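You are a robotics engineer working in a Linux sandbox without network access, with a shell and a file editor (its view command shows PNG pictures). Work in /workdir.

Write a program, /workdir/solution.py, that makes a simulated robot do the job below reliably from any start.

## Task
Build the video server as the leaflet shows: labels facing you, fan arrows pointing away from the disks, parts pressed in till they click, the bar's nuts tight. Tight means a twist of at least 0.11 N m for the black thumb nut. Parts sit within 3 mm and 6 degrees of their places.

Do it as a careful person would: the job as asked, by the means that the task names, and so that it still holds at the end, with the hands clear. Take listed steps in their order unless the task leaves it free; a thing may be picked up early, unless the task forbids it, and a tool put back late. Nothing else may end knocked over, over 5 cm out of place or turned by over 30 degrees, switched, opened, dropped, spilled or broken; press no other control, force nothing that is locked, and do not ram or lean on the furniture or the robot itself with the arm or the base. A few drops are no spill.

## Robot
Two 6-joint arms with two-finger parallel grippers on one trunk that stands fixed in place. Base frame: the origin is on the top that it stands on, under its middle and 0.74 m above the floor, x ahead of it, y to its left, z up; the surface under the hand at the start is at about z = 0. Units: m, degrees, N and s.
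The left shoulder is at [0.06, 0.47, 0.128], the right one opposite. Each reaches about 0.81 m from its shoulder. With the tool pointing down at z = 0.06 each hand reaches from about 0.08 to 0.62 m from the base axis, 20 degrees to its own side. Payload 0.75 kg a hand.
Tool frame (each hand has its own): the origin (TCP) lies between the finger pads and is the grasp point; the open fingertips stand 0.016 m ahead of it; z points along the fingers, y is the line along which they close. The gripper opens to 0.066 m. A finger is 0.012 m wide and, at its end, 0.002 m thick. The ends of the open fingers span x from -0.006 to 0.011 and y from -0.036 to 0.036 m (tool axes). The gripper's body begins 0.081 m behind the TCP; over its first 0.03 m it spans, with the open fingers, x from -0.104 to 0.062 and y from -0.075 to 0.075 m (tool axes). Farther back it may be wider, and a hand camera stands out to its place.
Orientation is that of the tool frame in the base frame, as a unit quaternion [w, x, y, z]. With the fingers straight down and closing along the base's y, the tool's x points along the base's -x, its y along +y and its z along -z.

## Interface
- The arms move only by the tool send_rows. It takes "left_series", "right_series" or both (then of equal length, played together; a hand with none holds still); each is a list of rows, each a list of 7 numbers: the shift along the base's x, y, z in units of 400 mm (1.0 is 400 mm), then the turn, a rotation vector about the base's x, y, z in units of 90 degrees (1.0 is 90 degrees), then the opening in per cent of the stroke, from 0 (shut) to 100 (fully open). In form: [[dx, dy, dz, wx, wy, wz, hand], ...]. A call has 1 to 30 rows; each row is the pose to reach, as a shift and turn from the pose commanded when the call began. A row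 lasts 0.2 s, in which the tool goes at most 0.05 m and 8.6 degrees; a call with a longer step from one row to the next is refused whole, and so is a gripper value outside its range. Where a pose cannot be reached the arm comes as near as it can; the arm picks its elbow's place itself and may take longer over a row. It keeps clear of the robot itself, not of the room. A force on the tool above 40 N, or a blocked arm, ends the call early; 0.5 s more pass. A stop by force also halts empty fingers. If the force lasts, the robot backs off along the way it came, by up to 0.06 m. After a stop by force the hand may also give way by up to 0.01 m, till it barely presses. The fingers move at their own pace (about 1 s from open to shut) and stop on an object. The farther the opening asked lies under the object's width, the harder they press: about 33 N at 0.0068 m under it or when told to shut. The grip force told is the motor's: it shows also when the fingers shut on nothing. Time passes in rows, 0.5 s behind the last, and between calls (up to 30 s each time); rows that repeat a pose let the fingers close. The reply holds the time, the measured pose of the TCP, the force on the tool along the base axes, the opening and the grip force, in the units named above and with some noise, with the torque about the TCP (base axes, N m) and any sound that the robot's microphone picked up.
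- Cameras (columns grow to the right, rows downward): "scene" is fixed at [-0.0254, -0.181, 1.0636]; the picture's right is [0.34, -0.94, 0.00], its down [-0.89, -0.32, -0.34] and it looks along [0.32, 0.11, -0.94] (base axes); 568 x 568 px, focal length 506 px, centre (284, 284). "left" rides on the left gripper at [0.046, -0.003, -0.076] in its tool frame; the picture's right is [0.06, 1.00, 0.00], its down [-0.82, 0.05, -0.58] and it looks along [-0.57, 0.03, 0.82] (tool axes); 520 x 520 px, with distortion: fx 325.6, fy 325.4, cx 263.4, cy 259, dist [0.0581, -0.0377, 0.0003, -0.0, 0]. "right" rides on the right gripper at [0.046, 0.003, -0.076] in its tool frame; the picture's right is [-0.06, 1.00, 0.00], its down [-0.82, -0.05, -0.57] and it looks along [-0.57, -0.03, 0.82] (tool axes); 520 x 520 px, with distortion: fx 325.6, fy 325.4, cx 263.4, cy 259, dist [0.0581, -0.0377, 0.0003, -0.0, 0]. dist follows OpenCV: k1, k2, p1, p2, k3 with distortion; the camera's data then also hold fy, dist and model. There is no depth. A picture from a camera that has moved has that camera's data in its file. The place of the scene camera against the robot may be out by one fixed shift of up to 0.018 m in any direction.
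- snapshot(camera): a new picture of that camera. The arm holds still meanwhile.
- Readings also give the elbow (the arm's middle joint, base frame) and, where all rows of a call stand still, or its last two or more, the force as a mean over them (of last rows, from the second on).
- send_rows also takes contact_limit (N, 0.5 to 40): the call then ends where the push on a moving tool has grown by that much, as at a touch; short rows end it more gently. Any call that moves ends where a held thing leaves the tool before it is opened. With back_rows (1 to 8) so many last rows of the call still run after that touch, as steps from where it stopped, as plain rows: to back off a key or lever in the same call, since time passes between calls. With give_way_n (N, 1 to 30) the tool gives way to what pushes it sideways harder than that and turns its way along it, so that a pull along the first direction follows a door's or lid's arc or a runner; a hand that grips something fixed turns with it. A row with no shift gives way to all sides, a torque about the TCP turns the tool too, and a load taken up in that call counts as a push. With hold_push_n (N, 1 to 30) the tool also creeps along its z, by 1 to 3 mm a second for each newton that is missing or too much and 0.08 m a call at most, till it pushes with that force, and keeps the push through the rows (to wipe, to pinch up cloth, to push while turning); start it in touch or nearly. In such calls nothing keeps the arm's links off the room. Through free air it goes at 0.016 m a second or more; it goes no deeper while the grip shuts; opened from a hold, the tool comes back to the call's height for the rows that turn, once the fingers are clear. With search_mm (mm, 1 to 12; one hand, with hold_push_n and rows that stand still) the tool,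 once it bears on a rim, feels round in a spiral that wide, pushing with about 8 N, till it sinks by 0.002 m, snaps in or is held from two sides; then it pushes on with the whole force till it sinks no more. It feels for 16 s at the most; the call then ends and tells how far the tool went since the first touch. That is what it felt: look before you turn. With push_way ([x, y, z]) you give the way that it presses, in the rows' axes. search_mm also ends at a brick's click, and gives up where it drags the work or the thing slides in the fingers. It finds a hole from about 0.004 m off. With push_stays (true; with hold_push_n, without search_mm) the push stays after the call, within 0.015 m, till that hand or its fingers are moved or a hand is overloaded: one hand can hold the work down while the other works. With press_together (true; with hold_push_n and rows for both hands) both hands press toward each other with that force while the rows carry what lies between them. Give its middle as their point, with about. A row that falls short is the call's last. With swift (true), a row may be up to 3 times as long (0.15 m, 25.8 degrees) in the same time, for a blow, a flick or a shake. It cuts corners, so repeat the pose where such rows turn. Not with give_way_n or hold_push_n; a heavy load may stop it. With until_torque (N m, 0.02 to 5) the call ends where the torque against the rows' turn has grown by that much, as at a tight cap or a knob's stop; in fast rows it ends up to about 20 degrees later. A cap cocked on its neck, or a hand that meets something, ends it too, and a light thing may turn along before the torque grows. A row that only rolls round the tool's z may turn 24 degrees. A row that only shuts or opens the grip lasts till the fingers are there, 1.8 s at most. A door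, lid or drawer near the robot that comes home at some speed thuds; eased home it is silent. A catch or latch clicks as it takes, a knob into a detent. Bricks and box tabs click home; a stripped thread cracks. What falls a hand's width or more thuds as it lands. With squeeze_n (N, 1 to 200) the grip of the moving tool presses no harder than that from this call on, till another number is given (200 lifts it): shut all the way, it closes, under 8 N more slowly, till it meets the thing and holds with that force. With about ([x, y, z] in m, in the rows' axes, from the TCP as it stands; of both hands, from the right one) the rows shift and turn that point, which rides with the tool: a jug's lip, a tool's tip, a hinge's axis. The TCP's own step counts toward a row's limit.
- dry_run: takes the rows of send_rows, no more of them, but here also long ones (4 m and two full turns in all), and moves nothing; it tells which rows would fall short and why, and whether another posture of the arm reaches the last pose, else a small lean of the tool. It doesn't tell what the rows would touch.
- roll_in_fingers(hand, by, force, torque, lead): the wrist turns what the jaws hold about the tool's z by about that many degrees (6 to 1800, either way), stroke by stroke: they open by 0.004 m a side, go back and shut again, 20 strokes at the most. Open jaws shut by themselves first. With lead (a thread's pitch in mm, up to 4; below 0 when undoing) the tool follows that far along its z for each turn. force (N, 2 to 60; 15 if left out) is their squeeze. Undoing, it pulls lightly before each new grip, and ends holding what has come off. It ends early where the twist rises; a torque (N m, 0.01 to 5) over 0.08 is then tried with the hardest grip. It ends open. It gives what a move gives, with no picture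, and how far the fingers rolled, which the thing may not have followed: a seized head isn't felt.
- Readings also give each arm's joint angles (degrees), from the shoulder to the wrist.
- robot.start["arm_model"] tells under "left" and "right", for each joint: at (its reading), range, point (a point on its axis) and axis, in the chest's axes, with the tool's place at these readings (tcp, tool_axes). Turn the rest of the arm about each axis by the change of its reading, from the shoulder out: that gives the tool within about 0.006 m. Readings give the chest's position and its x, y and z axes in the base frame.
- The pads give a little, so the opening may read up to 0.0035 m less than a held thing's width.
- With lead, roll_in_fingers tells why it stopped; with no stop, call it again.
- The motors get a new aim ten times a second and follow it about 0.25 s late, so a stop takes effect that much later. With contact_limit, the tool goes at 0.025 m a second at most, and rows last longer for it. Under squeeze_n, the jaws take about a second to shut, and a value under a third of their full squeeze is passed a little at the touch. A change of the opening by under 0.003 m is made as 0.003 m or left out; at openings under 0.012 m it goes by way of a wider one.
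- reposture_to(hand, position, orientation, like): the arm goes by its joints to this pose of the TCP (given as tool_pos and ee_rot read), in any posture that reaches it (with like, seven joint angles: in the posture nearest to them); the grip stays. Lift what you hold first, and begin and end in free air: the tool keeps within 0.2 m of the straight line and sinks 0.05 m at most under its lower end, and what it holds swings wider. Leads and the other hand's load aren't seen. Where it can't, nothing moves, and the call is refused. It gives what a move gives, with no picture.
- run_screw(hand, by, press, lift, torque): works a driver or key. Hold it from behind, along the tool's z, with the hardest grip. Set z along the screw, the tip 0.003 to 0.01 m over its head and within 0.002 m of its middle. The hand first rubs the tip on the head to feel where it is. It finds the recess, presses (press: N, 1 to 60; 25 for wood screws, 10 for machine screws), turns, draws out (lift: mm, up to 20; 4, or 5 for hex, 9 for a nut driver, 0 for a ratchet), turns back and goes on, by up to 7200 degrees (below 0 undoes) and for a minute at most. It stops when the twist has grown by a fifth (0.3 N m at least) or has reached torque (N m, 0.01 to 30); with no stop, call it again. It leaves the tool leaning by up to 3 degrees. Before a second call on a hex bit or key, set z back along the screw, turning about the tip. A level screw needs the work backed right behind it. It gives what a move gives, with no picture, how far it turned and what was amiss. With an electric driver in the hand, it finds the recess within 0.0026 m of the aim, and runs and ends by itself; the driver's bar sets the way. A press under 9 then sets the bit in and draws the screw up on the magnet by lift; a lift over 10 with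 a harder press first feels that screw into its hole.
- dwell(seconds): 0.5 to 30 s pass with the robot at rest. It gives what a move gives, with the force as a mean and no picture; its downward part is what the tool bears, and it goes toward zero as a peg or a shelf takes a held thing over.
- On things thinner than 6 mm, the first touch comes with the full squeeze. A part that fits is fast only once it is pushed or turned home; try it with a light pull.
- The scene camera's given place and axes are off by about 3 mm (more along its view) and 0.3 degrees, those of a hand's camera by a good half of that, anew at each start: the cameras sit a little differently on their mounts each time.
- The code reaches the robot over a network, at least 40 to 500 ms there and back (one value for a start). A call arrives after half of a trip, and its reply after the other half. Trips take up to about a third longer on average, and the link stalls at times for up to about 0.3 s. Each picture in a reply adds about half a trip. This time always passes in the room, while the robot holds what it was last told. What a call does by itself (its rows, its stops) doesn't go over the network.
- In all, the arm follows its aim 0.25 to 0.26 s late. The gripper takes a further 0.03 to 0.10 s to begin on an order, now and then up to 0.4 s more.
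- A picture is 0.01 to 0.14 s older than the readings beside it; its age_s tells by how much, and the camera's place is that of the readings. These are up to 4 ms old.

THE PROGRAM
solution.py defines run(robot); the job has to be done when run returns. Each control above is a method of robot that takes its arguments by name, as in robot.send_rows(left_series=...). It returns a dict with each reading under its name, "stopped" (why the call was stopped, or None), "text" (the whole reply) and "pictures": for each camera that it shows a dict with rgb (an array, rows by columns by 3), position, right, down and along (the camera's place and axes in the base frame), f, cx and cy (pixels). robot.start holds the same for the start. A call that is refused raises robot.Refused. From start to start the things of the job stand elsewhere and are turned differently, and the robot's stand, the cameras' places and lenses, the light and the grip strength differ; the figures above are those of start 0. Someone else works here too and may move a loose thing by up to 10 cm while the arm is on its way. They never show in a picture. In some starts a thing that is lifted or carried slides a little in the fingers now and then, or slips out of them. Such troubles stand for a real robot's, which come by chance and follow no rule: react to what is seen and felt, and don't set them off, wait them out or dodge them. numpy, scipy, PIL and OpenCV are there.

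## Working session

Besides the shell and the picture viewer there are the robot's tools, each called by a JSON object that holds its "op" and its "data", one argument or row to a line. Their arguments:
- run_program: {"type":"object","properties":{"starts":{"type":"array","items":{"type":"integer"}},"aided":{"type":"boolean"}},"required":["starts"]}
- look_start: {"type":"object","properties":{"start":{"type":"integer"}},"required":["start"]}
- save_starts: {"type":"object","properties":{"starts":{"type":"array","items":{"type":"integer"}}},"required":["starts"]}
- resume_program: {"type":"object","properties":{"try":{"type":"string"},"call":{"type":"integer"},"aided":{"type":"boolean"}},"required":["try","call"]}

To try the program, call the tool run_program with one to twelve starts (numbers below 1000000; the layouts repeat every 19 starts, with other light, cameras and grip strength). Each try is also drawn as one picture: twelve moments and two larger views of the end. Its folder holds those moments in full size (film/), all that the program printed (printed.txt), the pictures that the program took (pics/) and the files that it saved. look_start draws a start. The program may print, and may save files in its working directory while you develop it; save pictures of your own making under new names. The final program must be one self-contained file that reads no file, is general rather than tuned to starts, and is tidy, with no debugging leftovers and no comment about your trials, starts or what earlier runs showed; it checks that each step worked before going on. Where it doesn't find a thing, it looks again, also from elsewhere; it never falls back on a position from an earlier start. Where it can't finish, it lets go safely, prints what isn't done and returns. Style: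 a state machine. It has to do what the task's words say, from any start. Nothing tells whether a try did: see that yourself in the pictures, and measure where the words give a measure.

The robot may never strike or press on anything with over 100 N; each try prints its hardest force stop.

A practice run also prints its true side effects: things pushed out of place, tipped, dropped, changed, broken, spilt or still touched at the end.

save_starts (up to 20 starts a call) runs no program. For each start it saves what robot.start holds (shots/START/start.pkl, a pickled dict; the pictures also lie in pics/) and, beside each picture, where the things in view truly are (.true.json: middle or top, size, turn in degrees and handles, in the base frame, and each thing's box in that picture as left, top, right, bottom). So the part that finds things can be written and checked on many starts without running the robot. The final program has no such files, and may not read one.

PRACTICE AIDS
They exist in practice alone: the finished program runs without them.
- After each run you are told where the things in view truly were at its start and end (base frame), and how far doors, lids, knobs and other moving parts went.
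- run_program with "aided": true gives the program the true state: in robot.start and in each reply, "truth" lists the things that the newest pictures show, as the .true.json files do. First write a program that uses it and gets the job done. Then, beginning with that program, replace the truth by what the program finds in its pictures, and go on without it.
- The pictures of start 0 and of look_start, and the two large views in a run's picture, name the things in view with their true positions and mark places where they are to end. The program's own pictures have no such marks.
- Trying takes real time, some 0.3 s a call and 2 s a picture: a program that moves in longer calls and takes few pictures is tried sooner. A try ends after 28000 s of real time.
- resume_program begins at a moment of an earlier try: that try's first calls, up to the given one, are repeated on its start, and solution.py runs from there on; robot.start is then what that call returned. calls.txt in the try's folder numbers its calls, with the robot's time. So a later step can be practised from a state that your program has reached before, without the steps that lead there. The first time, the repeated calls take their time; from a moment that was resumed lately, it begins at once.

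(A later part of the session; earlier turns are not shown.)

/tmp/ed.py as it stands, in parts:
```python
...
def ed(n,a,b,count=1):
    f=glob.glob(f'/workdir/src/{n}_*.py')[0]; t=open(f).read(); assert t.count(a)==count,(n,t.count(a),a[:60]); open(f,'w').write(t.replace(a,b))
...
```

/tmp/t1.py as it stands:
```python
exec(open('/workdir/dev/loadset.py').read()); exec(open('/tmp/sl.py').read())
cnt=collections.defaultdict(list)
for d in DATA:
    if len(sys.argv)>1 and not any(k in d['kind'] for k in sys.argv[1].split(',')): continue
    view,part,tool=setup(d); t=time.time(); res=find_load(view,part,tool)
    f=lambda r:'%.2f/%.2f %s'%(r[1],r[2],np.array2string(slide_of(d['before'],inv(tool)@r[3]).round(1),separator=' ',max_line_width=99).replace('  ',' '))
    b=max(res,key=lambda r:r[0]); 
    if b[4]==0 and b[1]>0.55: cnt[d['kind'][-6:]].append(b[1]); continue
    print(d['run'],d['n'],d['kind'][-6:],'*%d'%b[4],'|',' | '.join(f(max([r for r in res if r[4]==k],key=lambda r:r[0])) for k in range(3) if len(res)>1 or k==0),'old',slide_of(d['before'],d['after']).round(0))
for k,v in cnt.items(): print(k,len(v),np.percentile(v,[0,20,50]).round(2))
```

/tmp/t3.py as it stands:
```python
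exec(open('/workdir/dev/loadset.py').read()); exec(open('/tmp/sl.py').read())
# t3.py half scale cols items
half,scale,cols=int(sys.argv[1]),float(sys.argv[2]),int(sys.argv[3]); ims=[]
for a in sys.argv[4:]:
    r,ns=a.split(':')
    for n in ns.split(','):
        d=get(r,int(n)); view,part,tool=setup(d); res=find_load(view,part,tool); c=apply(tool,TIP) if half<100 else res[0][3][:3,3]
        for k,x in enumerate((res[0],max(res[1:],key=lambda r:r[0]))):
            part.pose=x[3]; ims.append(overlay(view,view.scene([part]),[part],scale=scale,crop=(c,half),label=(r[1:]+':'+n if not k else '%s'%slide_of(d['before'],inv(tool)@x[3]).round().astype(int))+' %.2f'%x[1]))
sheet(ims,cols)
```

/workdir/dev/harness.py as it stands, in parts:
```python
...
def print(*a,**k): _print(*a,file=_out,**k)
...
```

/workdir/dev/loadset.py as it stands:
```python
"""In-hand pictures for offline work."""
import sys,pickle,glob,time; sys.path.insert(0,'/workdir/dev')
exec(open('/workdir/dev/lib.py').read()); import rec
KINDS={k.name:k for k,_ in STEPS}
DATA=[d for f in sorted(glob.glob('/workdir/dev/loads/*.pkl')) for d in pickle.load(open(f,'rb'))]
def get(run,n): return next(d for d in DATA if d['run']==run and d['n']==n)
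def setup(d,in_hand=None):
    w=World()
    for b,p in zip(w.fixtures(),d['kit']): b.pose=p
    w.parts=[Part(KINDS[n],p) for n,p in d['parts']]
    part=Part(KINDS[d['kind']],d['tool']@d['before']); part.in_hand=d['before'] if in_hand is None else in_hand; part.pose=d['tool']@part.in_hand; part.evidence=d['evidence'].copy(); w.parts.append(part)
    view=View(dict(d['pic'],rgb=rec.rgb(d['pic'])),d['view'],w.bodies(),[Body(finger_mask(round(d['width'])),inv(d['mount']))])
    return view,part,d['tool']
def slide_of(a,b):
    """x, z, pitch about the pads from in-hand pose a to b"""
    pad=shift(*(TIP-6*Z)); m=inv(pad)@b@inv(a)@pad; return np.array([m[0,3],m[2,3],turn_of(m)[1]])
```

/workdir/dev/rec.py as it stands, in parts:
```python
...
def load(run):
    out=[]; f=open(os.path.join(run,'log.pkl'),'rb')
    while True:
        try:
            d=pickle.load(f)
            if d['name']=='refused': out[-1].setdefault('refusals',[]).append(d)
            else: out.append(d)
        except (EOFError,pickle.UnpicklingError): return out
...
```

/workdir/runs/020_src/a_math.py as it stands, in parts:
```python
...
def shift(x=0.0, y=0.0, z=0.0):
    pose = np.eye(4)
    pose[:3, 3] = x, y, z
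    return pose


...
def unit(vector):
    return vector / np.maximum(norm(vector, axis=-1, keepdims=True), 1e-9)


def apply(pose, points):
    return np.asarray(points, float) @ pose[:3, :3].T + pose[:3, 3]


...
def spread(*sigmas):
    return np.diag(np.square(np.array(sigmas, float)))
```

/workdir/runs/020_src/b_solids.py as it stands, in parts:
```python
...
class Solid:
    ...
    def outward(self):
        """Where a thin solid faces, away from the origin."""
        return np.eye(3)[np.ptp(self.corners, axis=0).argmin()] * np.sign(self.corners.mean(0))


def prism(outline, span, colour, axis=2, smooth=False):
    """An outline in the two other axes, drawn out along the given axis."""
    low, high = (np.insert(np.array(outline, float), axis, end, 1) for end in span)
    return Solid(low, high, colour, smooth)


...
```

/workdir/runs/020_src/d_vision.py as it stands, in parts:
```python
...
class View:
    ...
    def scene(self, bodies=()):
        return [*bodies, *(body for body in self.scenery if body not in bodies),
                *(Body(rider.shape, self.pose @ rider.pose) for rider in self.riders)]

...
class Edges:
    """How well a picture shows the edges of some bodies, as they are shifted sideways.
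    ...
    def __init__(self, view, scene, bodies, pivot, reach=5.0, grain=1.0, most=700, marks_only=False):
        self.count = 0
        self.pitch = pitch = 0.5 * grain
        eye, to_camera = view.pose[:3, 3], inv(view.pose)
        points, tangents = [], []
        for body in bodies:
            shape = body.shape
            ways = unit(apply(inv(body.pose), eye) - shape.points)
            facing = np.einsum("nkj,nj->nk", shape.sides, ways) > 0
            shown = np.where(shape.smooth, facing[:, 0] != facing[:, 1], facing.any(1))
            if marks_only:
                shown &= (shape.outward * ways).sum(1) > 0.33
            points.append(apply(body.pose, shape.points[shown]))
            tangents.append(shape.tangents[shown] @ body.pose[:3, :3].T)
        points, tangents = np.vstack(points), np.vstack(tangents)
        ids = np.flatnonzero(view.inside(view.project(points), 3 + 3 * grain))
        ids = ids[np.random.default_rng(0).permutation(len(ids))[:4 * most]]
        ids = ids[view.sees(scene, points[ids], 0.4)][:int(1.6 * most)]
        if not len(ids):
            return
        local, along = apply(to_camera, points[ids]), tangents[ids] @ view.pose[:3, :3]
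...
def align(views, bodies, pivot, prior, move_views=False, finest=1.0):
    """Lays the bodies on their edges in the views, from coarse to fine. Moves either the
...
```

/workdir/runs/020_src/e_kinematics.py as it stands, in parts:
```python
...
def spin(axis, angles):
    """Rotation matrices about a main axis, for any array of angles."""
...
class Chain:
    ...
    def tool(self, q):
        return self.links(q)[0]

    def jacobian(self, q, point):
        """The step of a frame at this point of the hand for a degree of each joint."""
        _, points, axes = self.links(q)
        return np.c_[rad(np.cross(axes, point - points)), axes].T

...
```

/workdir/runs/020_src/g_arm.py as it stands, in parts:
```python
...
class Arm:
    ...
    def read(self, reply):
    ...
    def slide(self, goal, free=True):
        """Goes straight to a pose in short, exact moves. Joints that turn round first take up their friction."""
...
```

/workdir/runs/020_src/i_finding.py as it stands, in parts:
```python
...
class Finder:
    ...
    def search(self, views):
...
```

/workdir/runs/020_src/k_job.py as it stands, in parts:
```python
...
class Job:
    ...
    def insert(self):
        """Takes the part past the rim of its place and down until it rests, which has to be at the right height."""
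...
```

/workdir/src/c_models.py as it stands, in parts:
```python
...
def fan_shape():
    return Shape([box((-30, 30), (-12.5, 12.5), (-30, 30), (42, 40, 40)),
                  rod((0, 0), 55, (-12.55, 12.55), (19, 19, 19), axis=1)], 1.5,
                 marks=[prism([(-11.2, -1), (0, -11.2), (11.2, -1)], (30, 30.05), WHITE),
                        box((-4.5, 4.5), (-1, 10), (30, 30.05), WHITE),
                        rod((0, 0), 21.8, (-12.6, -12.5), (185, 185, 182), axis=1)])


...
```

View /workdir/v/a.png

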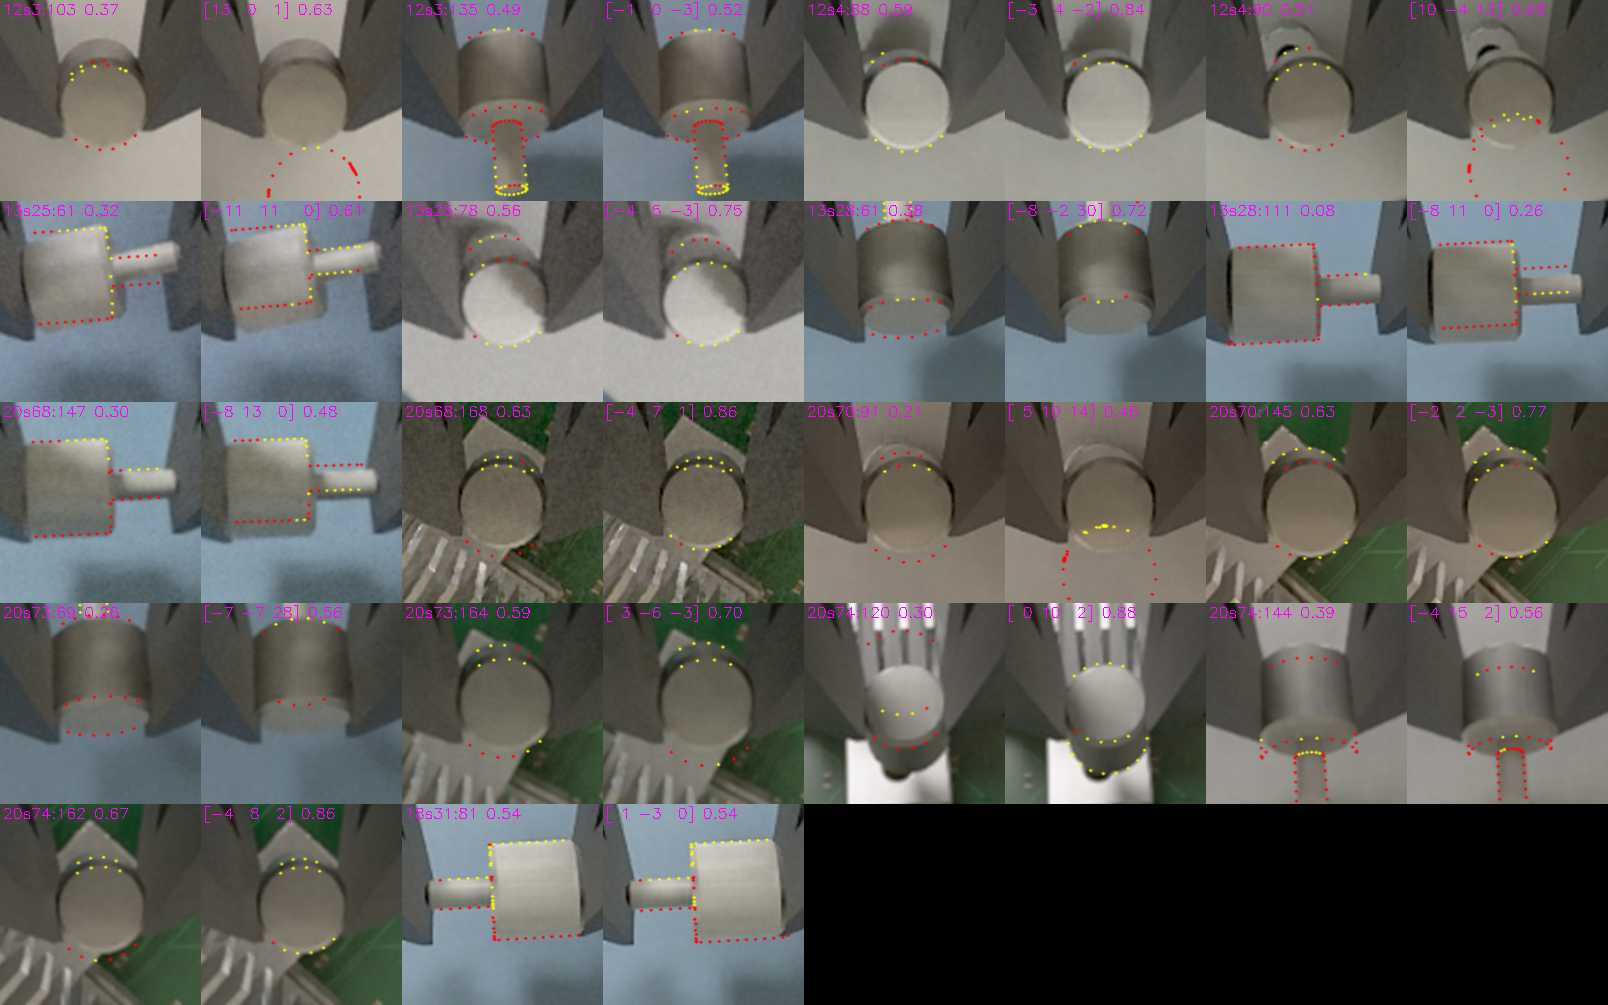

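```bash
cd /workdir; python /tmp/t3.py 150 1.3 4 020s68:703,742 020s73:336,302 018s31:288 018s33:348 020s70:1160 012s3:281; cat > /tmp/srch.py <<'E'
import sys,glob; sys.path.insert(0,'/workdir/dev'); import rec,re,collections
for d in sorted(glob.glob('/workdir/runs/0[12]*_start*')):
    if int(d.split('/')[-1][:3])<16: continue
    try: L=rec.load(d); O=open(d+'/out.txt').read().split('\n')
    except: continue
    for e in L:
        if e['args'].get('search_mm'):
            l=[x for x in O if re.match(r' *%d .* insert'%e['n'],x)]; i=O.index(l[0]) if l else 0
            plan=[x for x in O[:i] if ' plan ' in x][-1] if i else ''
            dn=[x for x in O[:i] if ' down ' in x][-1:] 
            print(d[-11:].replace('_start','s'),e['n'],plan[32:50],(re.search(r'lag \S+',dn[0]).group(0) if dn else ''),l[0][32:45] if l else '','|',str(e['reply']['stopped'])[:110],'|',[x[:100] for x in e['reply']['text'].split('\n') if not x.startswith(('left','right','chest','time_s','stopped'))][:2])
E
python /tmp/srch.py | cut -c1-330
```

```text
017s29 170 push pin right w13 lag [5.5] height -1.0 m | None | ['the right tool went since the first touch: [-0.0008, -0.0037, -0.0086]', 'heard: snap']
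017s29 446 power module right lag [3.3] height 4.5 mi | stopped in row 3 (right hand): it sank and bears again, or is held from two sides; the commanded pose is now t | ['the right tool went since the first touch: [0.0004, 0.0002, -0.0027]']
017s29 690 thumb nut left w20 lag [6.] height 4.9 mi | stopped in row 3 (left hand): it sank and bears again, or is held from two sides; the commanded pose is now th | ['the left tool went since the first touch: [-0.0003, 0.0005, -0.0037]']
017s30 165 push pin left w13  lag [4.7] height -0.9 m | stopped in row 3 (left hand): it sank and bears again, or is held from two sides; the commanded pose is now th | ['the left tool went since the first touch: [0.0003, -0.0005, -0.0078]', 'heard: snap']
017s30 699 thumb nut left w20 lag [7.6] height 5.5 mi | stopped in row 3 (left hand): it sank and bears again, or is held from two sides; the commanded pose is now th | ['the left tool went since the first touch: [-0.0018, 0.0012, -0.0045]']
018s31 149 push pin right w13 lag [4.7] height 1.3 mi | stopped in row 3 (right hand): it sank and bears again, or is held from two sides; the commanded pose is now t | ['the right tool went since the first touch: [0.0, 0.0005, -0.0054]', 'heard: snap']
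018s31 265 power module right lag [4.3] height 2.2 mi | stopped in row 3 (right hand): it sank and bears again, or is held from two sides; the commanded pose is now t | ['the right tool went since the first touch: [0.0, 0.0, -0.0056]']
018s33 171 push pin right w13 lag [3.4] height -0.7 m | stopped in row 3 (right hand): it sank and bears again, or is held from two sides; the commanded pose is now t | ['the right tool went since the first touch: [0.0, -0.0002, -0.0061]', 'heard: snap']
018s34 125 push pin right w13 lag [4.2] height 0.8 mi | stopped in row 3 (right hand): it sank and bears again, or is held from two sides; the commanded pose is now t | ['the right tool went since the first touch: [0.0, -0.0001, -0.0051]', 'heard: snap']
020s68 183 push pin left w13  lag [4.7] height 0.1 mi | stopped in row 3 (left hand): it sank and bears again, or is held from two sides; the commanded pose is now th | ['the left tool went since the first touch: [0.0002, 0.0008, -0.007]', 'heard: snap']
020s68 535 power module right lag [4.3] height 3.2 mi | None | ['the right tool went since the first touch: [0.0, 0.0046, -0.0048]']
020s68 550 power module right lag [4.9] height 2.9 mi | None | ['the right tool went since the first touch: [0.0, 0.0048, -0.0053]']
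020s68 684 power module right lag [6.2] height 4.8 mi | stopped in row 3 (right hand): it sank and bears again, or is held from two sides; the commanded pose is now t | ['the right tool went since the first touch: [-0.0013, -0.0015, -0.0053]']
020s68 1031 thumb nut left w20 lag [3.2] height 4.7 mi | None | ['the left tool went since the first touch: [-0.0003, 0.0003, -0.0011]']
020s68 1048 thumb nut left w19 lag [4.1] height 4.2 mi | None | ['the left tool went since the first touch: [-0.0004, 0.0001, -0.0018]']
020s70 656 power module right lag [4.1] height 0.8 mi | stopped in row 3 (right hand): it sank and bears again, or is held from two sides; the commanded pose is now t | ['the right tool went since the first touch: [0.0, 0.0002, -0.0067]', 'heard: snap']
020s72 171 push pin right w13 lag [7.6] height 0.5 mi | stopped in row 3 (right hand): it sank and bears again, or is held from two sides; the commanded pose is now t | ['the right tool went since the first touch: [0.0009, -0.0018, -0.0091]', 'heard: snap']
020s73 122 push pin right w13 lag [3.3] height -0.6 m | stopped in row 3 (right hand): it sank and bears again, or is held from two sides; the commanded pose is now t | ['the right tool went since the first touch: [0.0001, 0.0001, -0.0052]', 'heard: snap']
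020s73 176 push pin right w13 lag [3.6] height -0.2 m | stopped in row 3 (right hand): it sank and bears again, or is held from two sides; the commanded pose is now t | ['the right tool went since the first touch: [0.0001, -0.0003, -0.0058]', 'heard: snap']
020s74 176 push pin right w13 lag [4.7] height -0.2 m | stopped in row 3 (right hand): it sank and bears again, or is held from two sides; the commanded pose is now t | ['the right tool went since the first touch: [-0.0001, -0.0001, -0.0065]', 'heard: snap']
```

View /workdir/v/a.png

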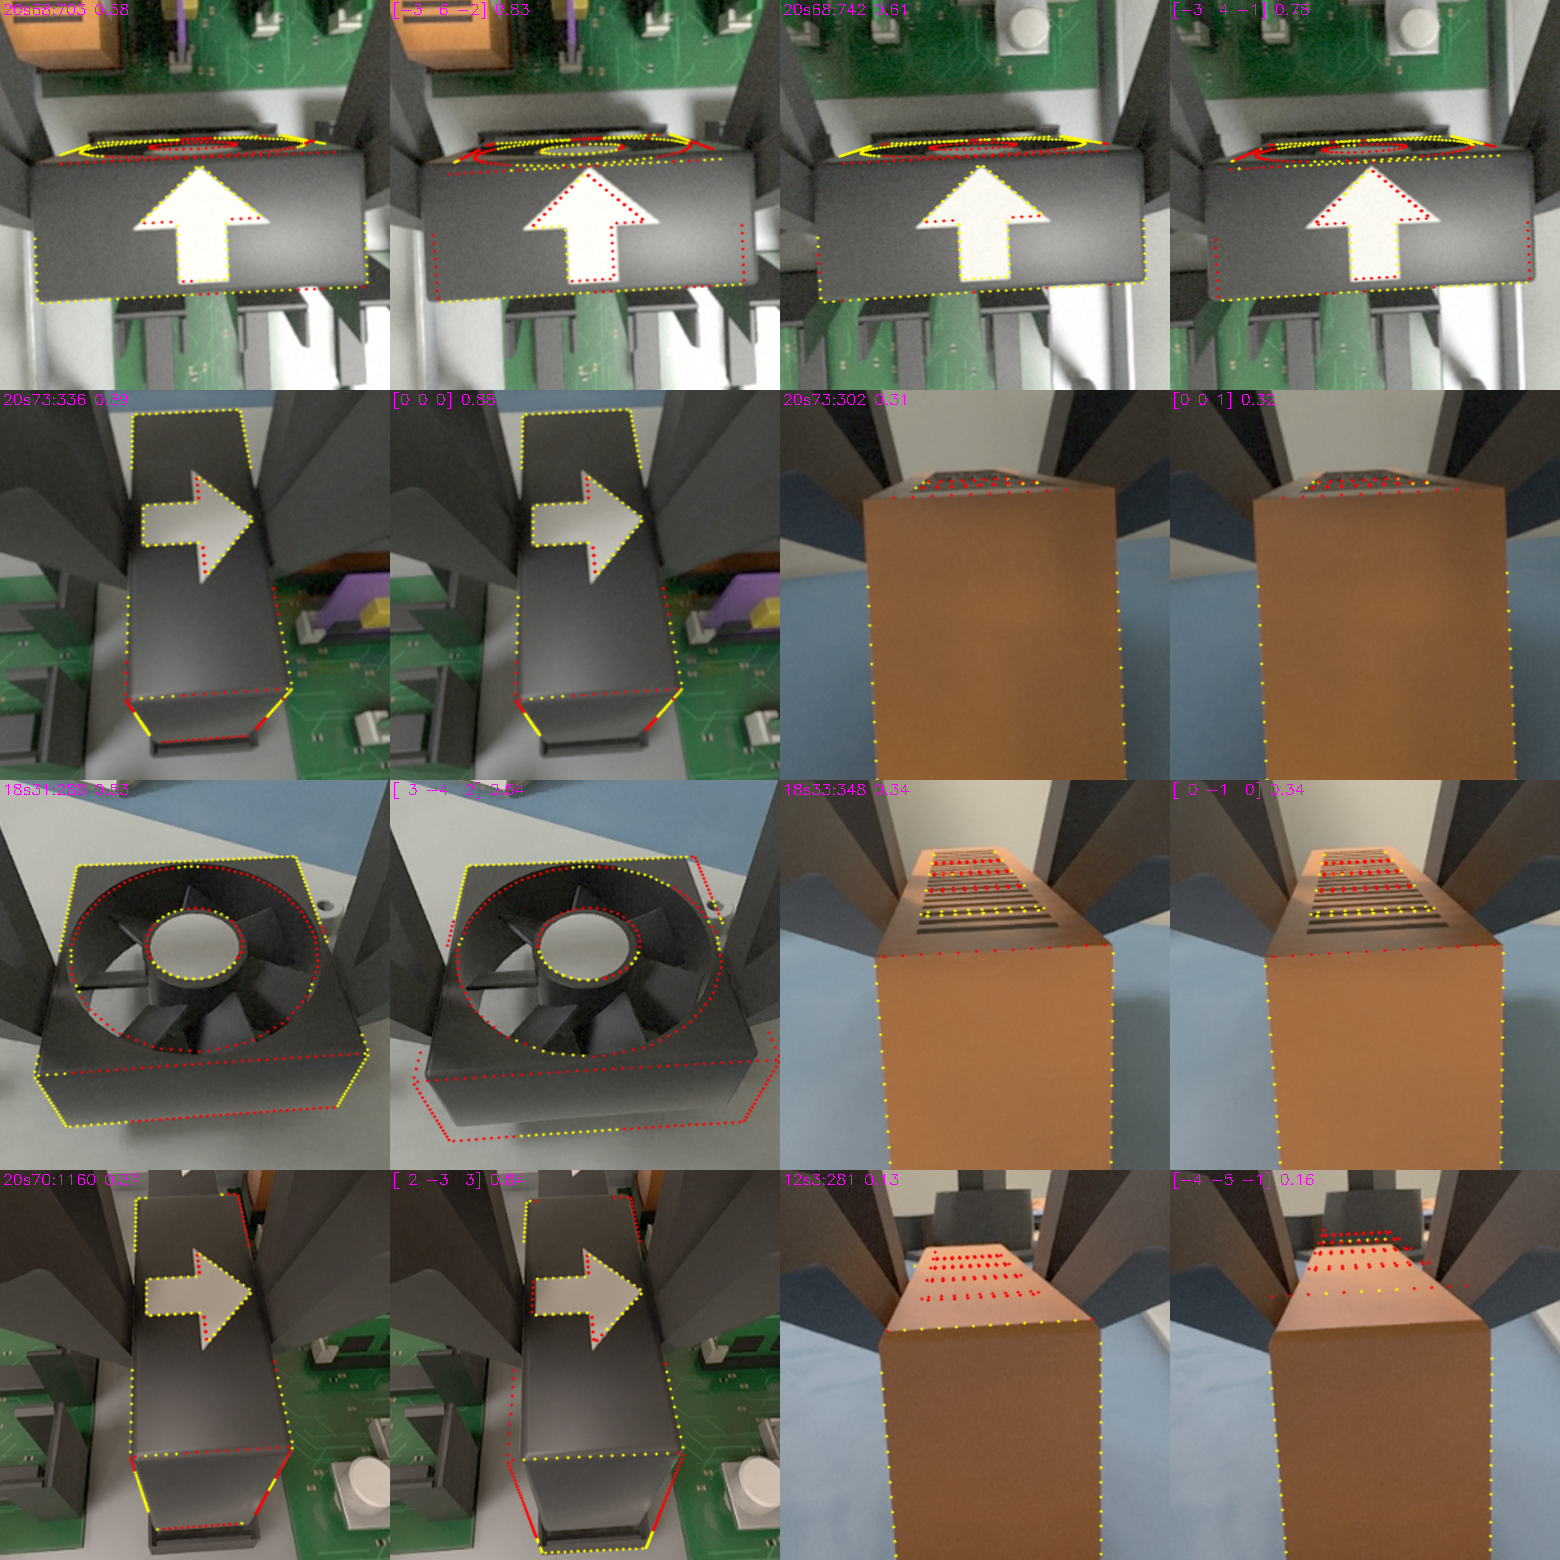

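```bash
cd /workdir; python - <<'E'
exec(open('/tmp/ed.py').read())
ed('c','''prism([(-11.2, -1), (0, -11.2), (11.2, -1)], (30, 30.05), WHITE),
                        box((-4.5, 4.5), (-1, 10), (30, 30.05), WHITE),''','''prism([(-12, -0.2), (0, -11.2), (12, -0.2)], (30, 30.05), WHITE),
                        box((-4.5, 4.5), (-0.2, 10), (30, 30.05), WHITE),''')
ed('d','''            if marks_only:
                shown &= (shape.outward * ways).sum(1) > 0.33
''','''            shown &= np.where(shape.outward.any(1), (shape.outward * ways).sum(1) > 0.33, not marks_only)
''')
t=open('/workdir/src/d_vision.py').read().rstrip('\n')
t+='''


class Slides:
    """Searches a view for the ways in which a held part may have slid and swivelled between the pads."""

    def __init__(self, view, part, pad):
        self.view, self.part, self.pad = view, part, pad

    def edges(self, reach):
        """The part's edges, and how much each moves with a slide, from 0 to 1."""
        edges = Edges(self.view, self.view.scene([self.part]), [self.part], self.pad[:3, 3], reach)
        return edges, np.hypot(*(unit(edges.jacobian[:, :3]) @ self.pad[:3, [0, 2]]).T)

    def score(self):
        """The share of the edges found, among those that tell of a slide."""
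        edges, moving = self.edges(0.5)
        weight = edges.weight * np.minimum(moving / 0.15, 1) ** 4
        return weight @ np.clip(edges.likeness.max(1) * 2.5 - 0.75, 0, 1) / (weight.sum() + 1)

    @staticmethod
    def motions(slides):
        motions = np.tile(np.eye(4), (len(slides), 1, 1))
        motions[:, :3, :3], motions[:, [0, 2], 3] = spin(1, slides[:, 2]), slides[:, :2]
        return motions

    def likely_poses(self, swivel):
        """The best few poses. The edges that cross the hand are followed far, first with some slack."""
        edges, moving = self.edges(60)
        ids = np.flatnonzero(moving > 0.88)[:100]
        if not len(ids):
            return []
        points = np.c_[apply(inv(self.pad), edges.points[ids]), np.ones(len(ids))].T.astype(np.float32)
        across = unit((edges.jacobian[ids, :3] @ self.view.pose[:3, :3])[:, :2]).T.astype(np.float32)
        likeness = np.pad(np.maximum(edges.likeness[ids, 1:-1], 0) ** 2, ((0, 0), (1, 1)))

        def places(slides):
            x, y, z = np.moveaxis((inv(self.view.pose) @ self.pad @ self.motions(slides)).astype(np.float32)[:, :3] @ points, 1, 0)
            return (x * across[0] + y * across[1]) / z * np.float32(self.view.focal[0] / edges.pitch)

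        rng, scatter, sag = np.random.default_rng(1), np.array([5, 5, swivel]), -4 * np.r_[self.pad[2, [0, 2]], 0]
        slides, origin = sag + scatter * rng.normal(size=(12000, 3)), places(np.zeros((1, 3))) - len(edges.shifts) / 2
        for slack, scale in ((11, 0.15), (5, 0.06), (3, 0.025), (1, 0)):
            index = np.clip((places(slides) - origin).astype(int), 0, len(edges.shifts) - 1)
            merit = cv2.dilate(likeness, np.ones((1, slack)))[np.arange(len(ids)), index] @ edges.weight[ids]
            slides, best = slides[np.argsort(merit * (0.03 * norm((slides - sag) / scatter, axis=1) ** 2 - 1))], []
            while len(best) < 20 and len(slides):
                best.append(slides[0])
                slides = slides[norm((slides - slides[0]) / [5, 5, 12], axis=1) > 0.3]
            slides = np.vstack([best, np.repeat(best, 100, 0) + scale * scatter * rng.normal(size=(100 * len(best), 3))])
        return self.pad @ self.motions(np.array(best[:3])) @ inv(self.pad) @ self.part.pose
'''
open('/workdir/src/d_vision.py','w').write(t)
ed('d','''        self.count = 0
        self.pitch = pitch = 0.5 * grain
''','''        self.count, self.weight, self.likeness, self.jacobian = 0, np.zeros(0), np.zeros((0, 1)), np.zeros((0, 6))
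        self.pitch = pitch = 0.5 * grain
''')
E
cat > /tmp/sl.py <<'E'
PAD = shift(*TIP - 6 * Z)
def find_load(view,part,tool):
    pad=tool@PAD; axes=np.kron(np.eye(2),tool[:3,:3]); res=[]; S=Slides(view,part,pad)
    def refine(pose,h,kind):
        part.pose=pose; fit=align([view],[part],pad[:3,3],axes@spread(0.8,0.4,0.8,1,1.5,1)@axes.T)
        c=S.score(); res.append((c-h,c,fit.share,part.pose,kind))
    refine(part.pose,0,0); small=0.2*(part.kind.size.max()<30)
    for pose,h,k in [(pose,h,k+1) for k,(sw,h) in enumerate(((0.5,0.08),(12,0.16))) for pose in S.likely_poses(sw)]: refine(pose,h+small,k)
    return res
E
python /tmp/t1.py | grep -v "^020s70 \(2[5-9].\|3[01].\) \|^020s74 \([4-9]..\|1...\) "
```

```text
012s3 103 sh pin *0 | 0.43/0.45 [0.1 0.1 0.2] | 0.43/0.45 [-1.  2.1 0.3] | 0.38/0.35 [10.6 0.5 18.6] old [0. 0. 0.]
012s3 135 sh pin *0 | 0.46/0.43 [-0.9 -0.2 -1.7] | 0.49/0.43 [-1.4 0.8 -3.3] | 0.53/0.50 [ -1.4  1.6 -16.1] old [-1. -0. -2.]
012s3 197 sh pin *0 | 0.55/0.51 [-1.2 -0.1 -0.9] | 0.60/0.72 [-3.9 4.7 -2. ] | 0.74/0.73 [-4.3 5.3 -4.6] old [-1. -0. -1.]
012s3 465 e disk *2 | 0.27/0.10 [-0.7 -0.6 -0. ] | 0.33/0.17 [ 4.4 -6.6 -1.1] | 0.60/0.39 [-6.4 -0.3 22.5] old [-7.  1. 23.]
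012s3 508 e disk *2 | 0.51/0.37 [-1.4 -1.  0.4] | 0.65/0.44 [-0.7 -2.  1.6] | 0.83/0.73 [-8.8 1.9 20.3] old [-6. -1. 21.]
012s4 90 sh pin *0 | 0.53/0.52 [ 0.1 0. -0.1] | 0.53/0.52 [ 0.6 -0.9 -0.1] | 0.53/0.54 [ 0.2 -0.2 0.1] old [ 0.  0. -0.]
012s4 240 module *2 | 0.40/0.80 [ 0.1 -0.  0.7] | 0.50/0.81 [ 5.4 -2.8 1.7] | 0.61/0.72 [ 0.8 -5.1 14.4] old [0. 0. 1.]
012s4 252 module *0 | 0.33/0.74 [-0.5 -0.1 1.2] | 0.38/0.69 [-5.1 5.2 0.7] | 0.47/0.69 [ 2. -5.3 7.6] old [-0. -0.  1.]
012s4 254 module *0 | 0.43/0.78 [-0.3 -0.  0.3] | 0.40/0.75 [-5.1 5.7 -0.3] | 0.45/0.45 [ -2.9 -5. -17.6] old [-0.  0.  0.]
013s25 61 sh pin *1 | 0.33/0.33 [-2.6 -1.3 -0.5] | 0.61/0.57 [-10.9 11.  -0.1] | 0.58/0.53 [-11.1 10.3 13.8] old [-3. -1. -0.]
013s25 184 r card *2 | 0.36/0.66 [ 1.8 0.2 -1. ] | 0.75/0.80 [ 2.5 1.9 -3.9] | 0.89/0.85 [ 3.1 -0.3 -9. ] old [-0. -1. -3.]
013s25 186 r card *2 | 0.33/0.64 [ 0.5 0.1 -1.4] | 0.69/0.74 [ 2.7 3.5 -1.4] | 0.78/0.76 [ 3.6 -0.7 -5.1] old [ 0.  0. -1.]
013s25 193 r card *1 | 0.36/0.66 [ 0.5 0.2 -0.5] | 0.82/0.76 [ 3.1 -1.1 -2.3] | 0.82/0.77 [ 3.1 -1. -2.9] old [ 1.  0. -1.]
013s25 272 module *1 | 0.60/0.59 [0.8 1.9 2.7] | 0.99/1.00 [2.8 5.2 7.8] | 0.99/1.00 [2.8 5.3 7.7] old [3. 5. 8.]
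013s25 511 mb nut *0 | 0.44/0.38 [-0.2 -0.9 -0.4] | 0.56/0.48 [ 0.7 -2.7 -1. ] | 0.60/0.55 [-1. -1.4 9. ] old [-0. -1. -0.]
013s28 61 sh pin *0 | 0.43/0.52 [-1.1 -0.5 -0.5] | 0.43/0.54 [-1.3 -0.2 -0.7] | 0.50/0.46 [-8.1 -3. 30.4] old [-1. -1. -0.]
013s28 111 sh pin *0 | 0.08/0.07 [-0.8 -0.4 -0.1] | 0.26/0.29 [-8.2 11.5 -0.2] | 0.23/0.26 [ -4.3  4.5 -16.6] old [-1. -0. -0.]
013s28 367 n disk *1 | 0.80/0.85 [ 0.6 -1.2 0.3] | 0.91/0.93 [ 1.8 -2.3 -0.1] | 0.91/0.93 [ 1.8 -2.3 -0.1] old [ 1. -1.  0.]
013s28 521 mb nut *0 | 0.48/0.43 [-0.3 -0.7 1.5] | 0.54/0.46 [-0.3 -1.  2.7] | 0.59/0.58 [-2.2 1.9 9.3] old [-0. -1.  2.]
013s28 618 mb nut *0 | 0.51/0.49 [-0.1 0.7 0.1] | 0.52/0.53 [-1.1 2.6 -0.2] | 0.52/0.53 [-1.  2.6 -1.1] old [-0.  1.  0.]
013s28 622 mb nut *0 | 0.43/0.40 [-0.  0.4 0.1] | 0.46/0.45 [-1.1 2.5 -0.3] | 0.46/0.44 [-0.8 1.7 0.3] old [-0.  0.  0.]
018s31 81 sh pin *0 | 0.54/0.56 [-0.1 -0.4 0.1] | 0.54/0.55 [-0.2 -0.2 0.1] | 0.55/0.56 [-0.2 -0.3 0.4] old [-0. -0.  0.]
018s31 336 se fan *0 | 0.52/0.48 [-0.1 0.9 -0.2] | 0.53/0.49 [ 0.  0.8 -0.5] | 0.56/0.51 [-0.5 1.3 1.2] old [ 0.  1. -1.]
018s33 274 module *1 | 0.51/0.72 [0.5 1. 0.5] | 0.64/0.79 [-0.7 7.6 -1.4] | 0.66/0.78 [-0.9 8.7 -1.7] old [ 0.  1. -0.]
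018s33 348 module *1 | 0.67/0.68 [ 0.5 -0.5 -0. ] | 0.86/0.88 [-1.3 -2.2 0.5] | 0.89/0.90 [ 0.3 -0.4 3.1] old [ 0. -1. -0.]
020s68 75 sh pin *0 | 0.49/0.35 [0.5 0.3 0.2] | 0.49/0.36 [ 1.7 -2.  0.3] | 0.49/0.36 [ 1.3 -1.3 0.3] old [0. 0. 0.]
020s68 147 sh pin *0 | 0.31/0.32 [-0.2 -0.1 0.2] | 0.48/0.45 [-7.9 12.9 0.2] | 0.38/0.36 [-4.1 4.8 20.9] old [-0. -0.  0.]
020s68 168 sh pin *1 | 0.59/0.57 [-0.2 0.1 1.2] | 0.90/0.94 [-4.2 7.3 1.5] | 0.90/0.94 [-3.5 5.9 2.4] old [-0.  0.  1.]
020s68 522 module *1 | 0.85/0.85 [-1.1 2.3 7.1] | 0.95/0.95 [2.6 3.9 7.3] | 0.95/0.95 [2.6 3.9 7.4] old [-1.  2.  7.]
020s68 524 module *1 | 0.86/0.86 [ 0. -0.  0.3] | 0.99/0.98 [3.7 1.5 0.3] | 0.99/0.98 [3.7 1.5 0.3] old [ 0. -0.  0.]
020s68 538 module *1 | 0.85/0.84 [ 0.1 -1.  4.4] | 0.96/0.95 [3.9 0.2 4.5] | 0.96/0.95 [3.9 0.2 4.5] old [ 0. -1.  4.]
020s68 540 module *1 | 0.88/0.88 [ 0.1 -0.1 0.2] | 0.97/0.97 [3.9 1.2 0.2] | 0.97/0.97 [3.9 1.2 0.2] old [ 0. -0.  0.]
020s68 553 module *1 | 0.89/0.88 [ 0.1 -1.1 5.3] | 0.99/0.98 [ 4. -0.3 5.4] | 0.99/0.98 [ 4. -0.3 5.4] old [ 0. -1.  5.]
020s68 555 module *1 | 0.90/0.91 [ 0.1 -0.1 0.2] | 0.99/1.00 [3.9 0.8 0.3] | 0.99/1.00 [3.9 0.8 0.3] old [ 0. -0.  0.]
020s68 591 module *1 | 0.83/0.81 [-2.1 5.4 1.2] | 0.98/0.98 [1.2 5.8 0.4] | 0.98/0.98 [1.2 5.9 0.4] old [1. 6. 0.]
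020s68 653 module *1 | 0.46/0.45 [-0.1 -1.9 -1.8] | 1.00/1.00 [ 1.7 11.9 0.1] | 1.00/1.00 [ 1.7 11.8 0.1] old [ 6. 11.  0.]
020s68 1059 mb nut *0 | 0.52/0.48 [1.3 0.9 0.5] | 0.55/0.50 [-1.  4.9 1.8] | 0.58/0.54 [-1.  4.6 6.3] old [1. 1. 1.]
020s70 91 sh pin *0 | 0.24/0.27 [ 0.2 0.1 -0.1] | 0.43/0.43 [-3.8 7.7 -0. ] | 0.55/0.54 [-1.6 2.7 -7.6] old [ 0.  0. -0.]
020s70 195 module *1 | 0.79/0.61 [0. 0.3 0.3] | 0.93/0.71 [-0.2 3.1 0.8] | 0.88/0.70 [-0.3 4.3 0.8] old [ 0.  1. -1.]
020s70 367 r card *1 | 0.47/0.54 [ 2.2 0.6 -1.2] | 0.72/0.72 [ 2.4 4.3 -1.8] | 0.69/0.60 [1.9 7.6 0.3] old [2. 1. 0.]
020s70 573 r card *2 | 0.50/0.55 [ 1.3 -0.7 1.9] | 0.55/0.48 [ 3.3 -7.6 2.2] | 0.81/0.80 [ 1.7 3.1 12.5] old [ 1. -0.  1.]
020s70 575 r card *2 | 0.53/0.60 [ 0.3 -0.4 1.2] | 0.62/0.52 [ 1.9 -6.4 1.4] | 0.84/0.83 [ 0.5 3.9 11. ] old [ 0. -0.  0.]
020s70 584 r card *2 | 0.52/0.60 [ 0.1 -0.5 1.4] | 0.61/0.60 [-1.  4.7 3.7] | 0.83/0.83 [ 0.6 3.7 12.3] old [ 1.  4. 12.]
020s70 721 se fan *0 | 0.52/0.47 [ 0.2 -0.6 -0.5] | 0.54/0.47 [ 0.5 -1.5 -0.9] | 0.53/0.48 [ 0.3 -1. -0.7] old [ 0. -1. -0.]
020s70 922 se fan *0 | 0.50/0.44 [-0.  0.3 -0.3] | 0.50/0.43 [ 0.  0.2 -0.3] | 0.49/0.43 [ 0.2 -3.5 -8.8] old [-0.  0. -0.]
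020s70 1139 se fan *0 | 0.51/0.44 [-0.2 0.9 0.3] | 0.52/0.45 [-0.3 1.1 0.5] | 0.52/0.45 [-1.9 4.9 5.6] old [-0.  1.  0.]
020s73 69 sh pin *0 | 0.35/0.45 [-1.8 -1.1 -1.2] | 0.38/0.49 [-1. -2.9 -1.1] | 0.41/0.40 [-10.3 -1.2 26.9] old [-2. -1. -1.]
020s73 336 se fan *1 | 0.79/0.89 [-0.2 -0.  0.2] | 0.89/0.88 [-0.1 -0.2 0.3] | 0.88/0.88 [-0.1 -0.2 0.4] old [-0. -0.  0.]
020s74 120 sh pin *1 | 0.25/0.34 [-0.1 0.1 -0.1] | 0.90/0.91 [-1.3 12.5 2.4] | 0.91/0.91 [-1.7 13.5 4.8] old [-0.  0. -0.]
020s74 144 sh pin *0 | 0.35/0.31 [2.2 0.9 0.8] | 0.50/0.34 [-3.4 13.7 1.6] | 0.43/0.36 [ 0.6 8.7 21. ] old [2. 1. 1.]
020s74 253 r card *1 | 0.42/0.67 [ 1.6 1.1 -2.2] | 0.74/0.80 [ 1. 11. -1.8] | 0.79/0.87 [2. 7.7 2.5] old [ 2.  1. -2.]
t sink 13 [0.73 0.76 0.78]
sh pin 33 [0.57 0.68 0.82]
module 57 [0.59 0.82 0.91]
r card 10 [0.73 0.77 0.83]
se fan 24 [0.57 0.63 0.73]
d disk 8 [0.96 0.96 0.97]
w disk 8 [0.96 0.98 0.98]
n disk 7 [0.92 0.96 0.96]
e disk 13 [0.81 0.83 0.94]
mp bar 8 [0.67 0.71 0.73]
mb nut 22 [0.56 0.66 0.74]
```

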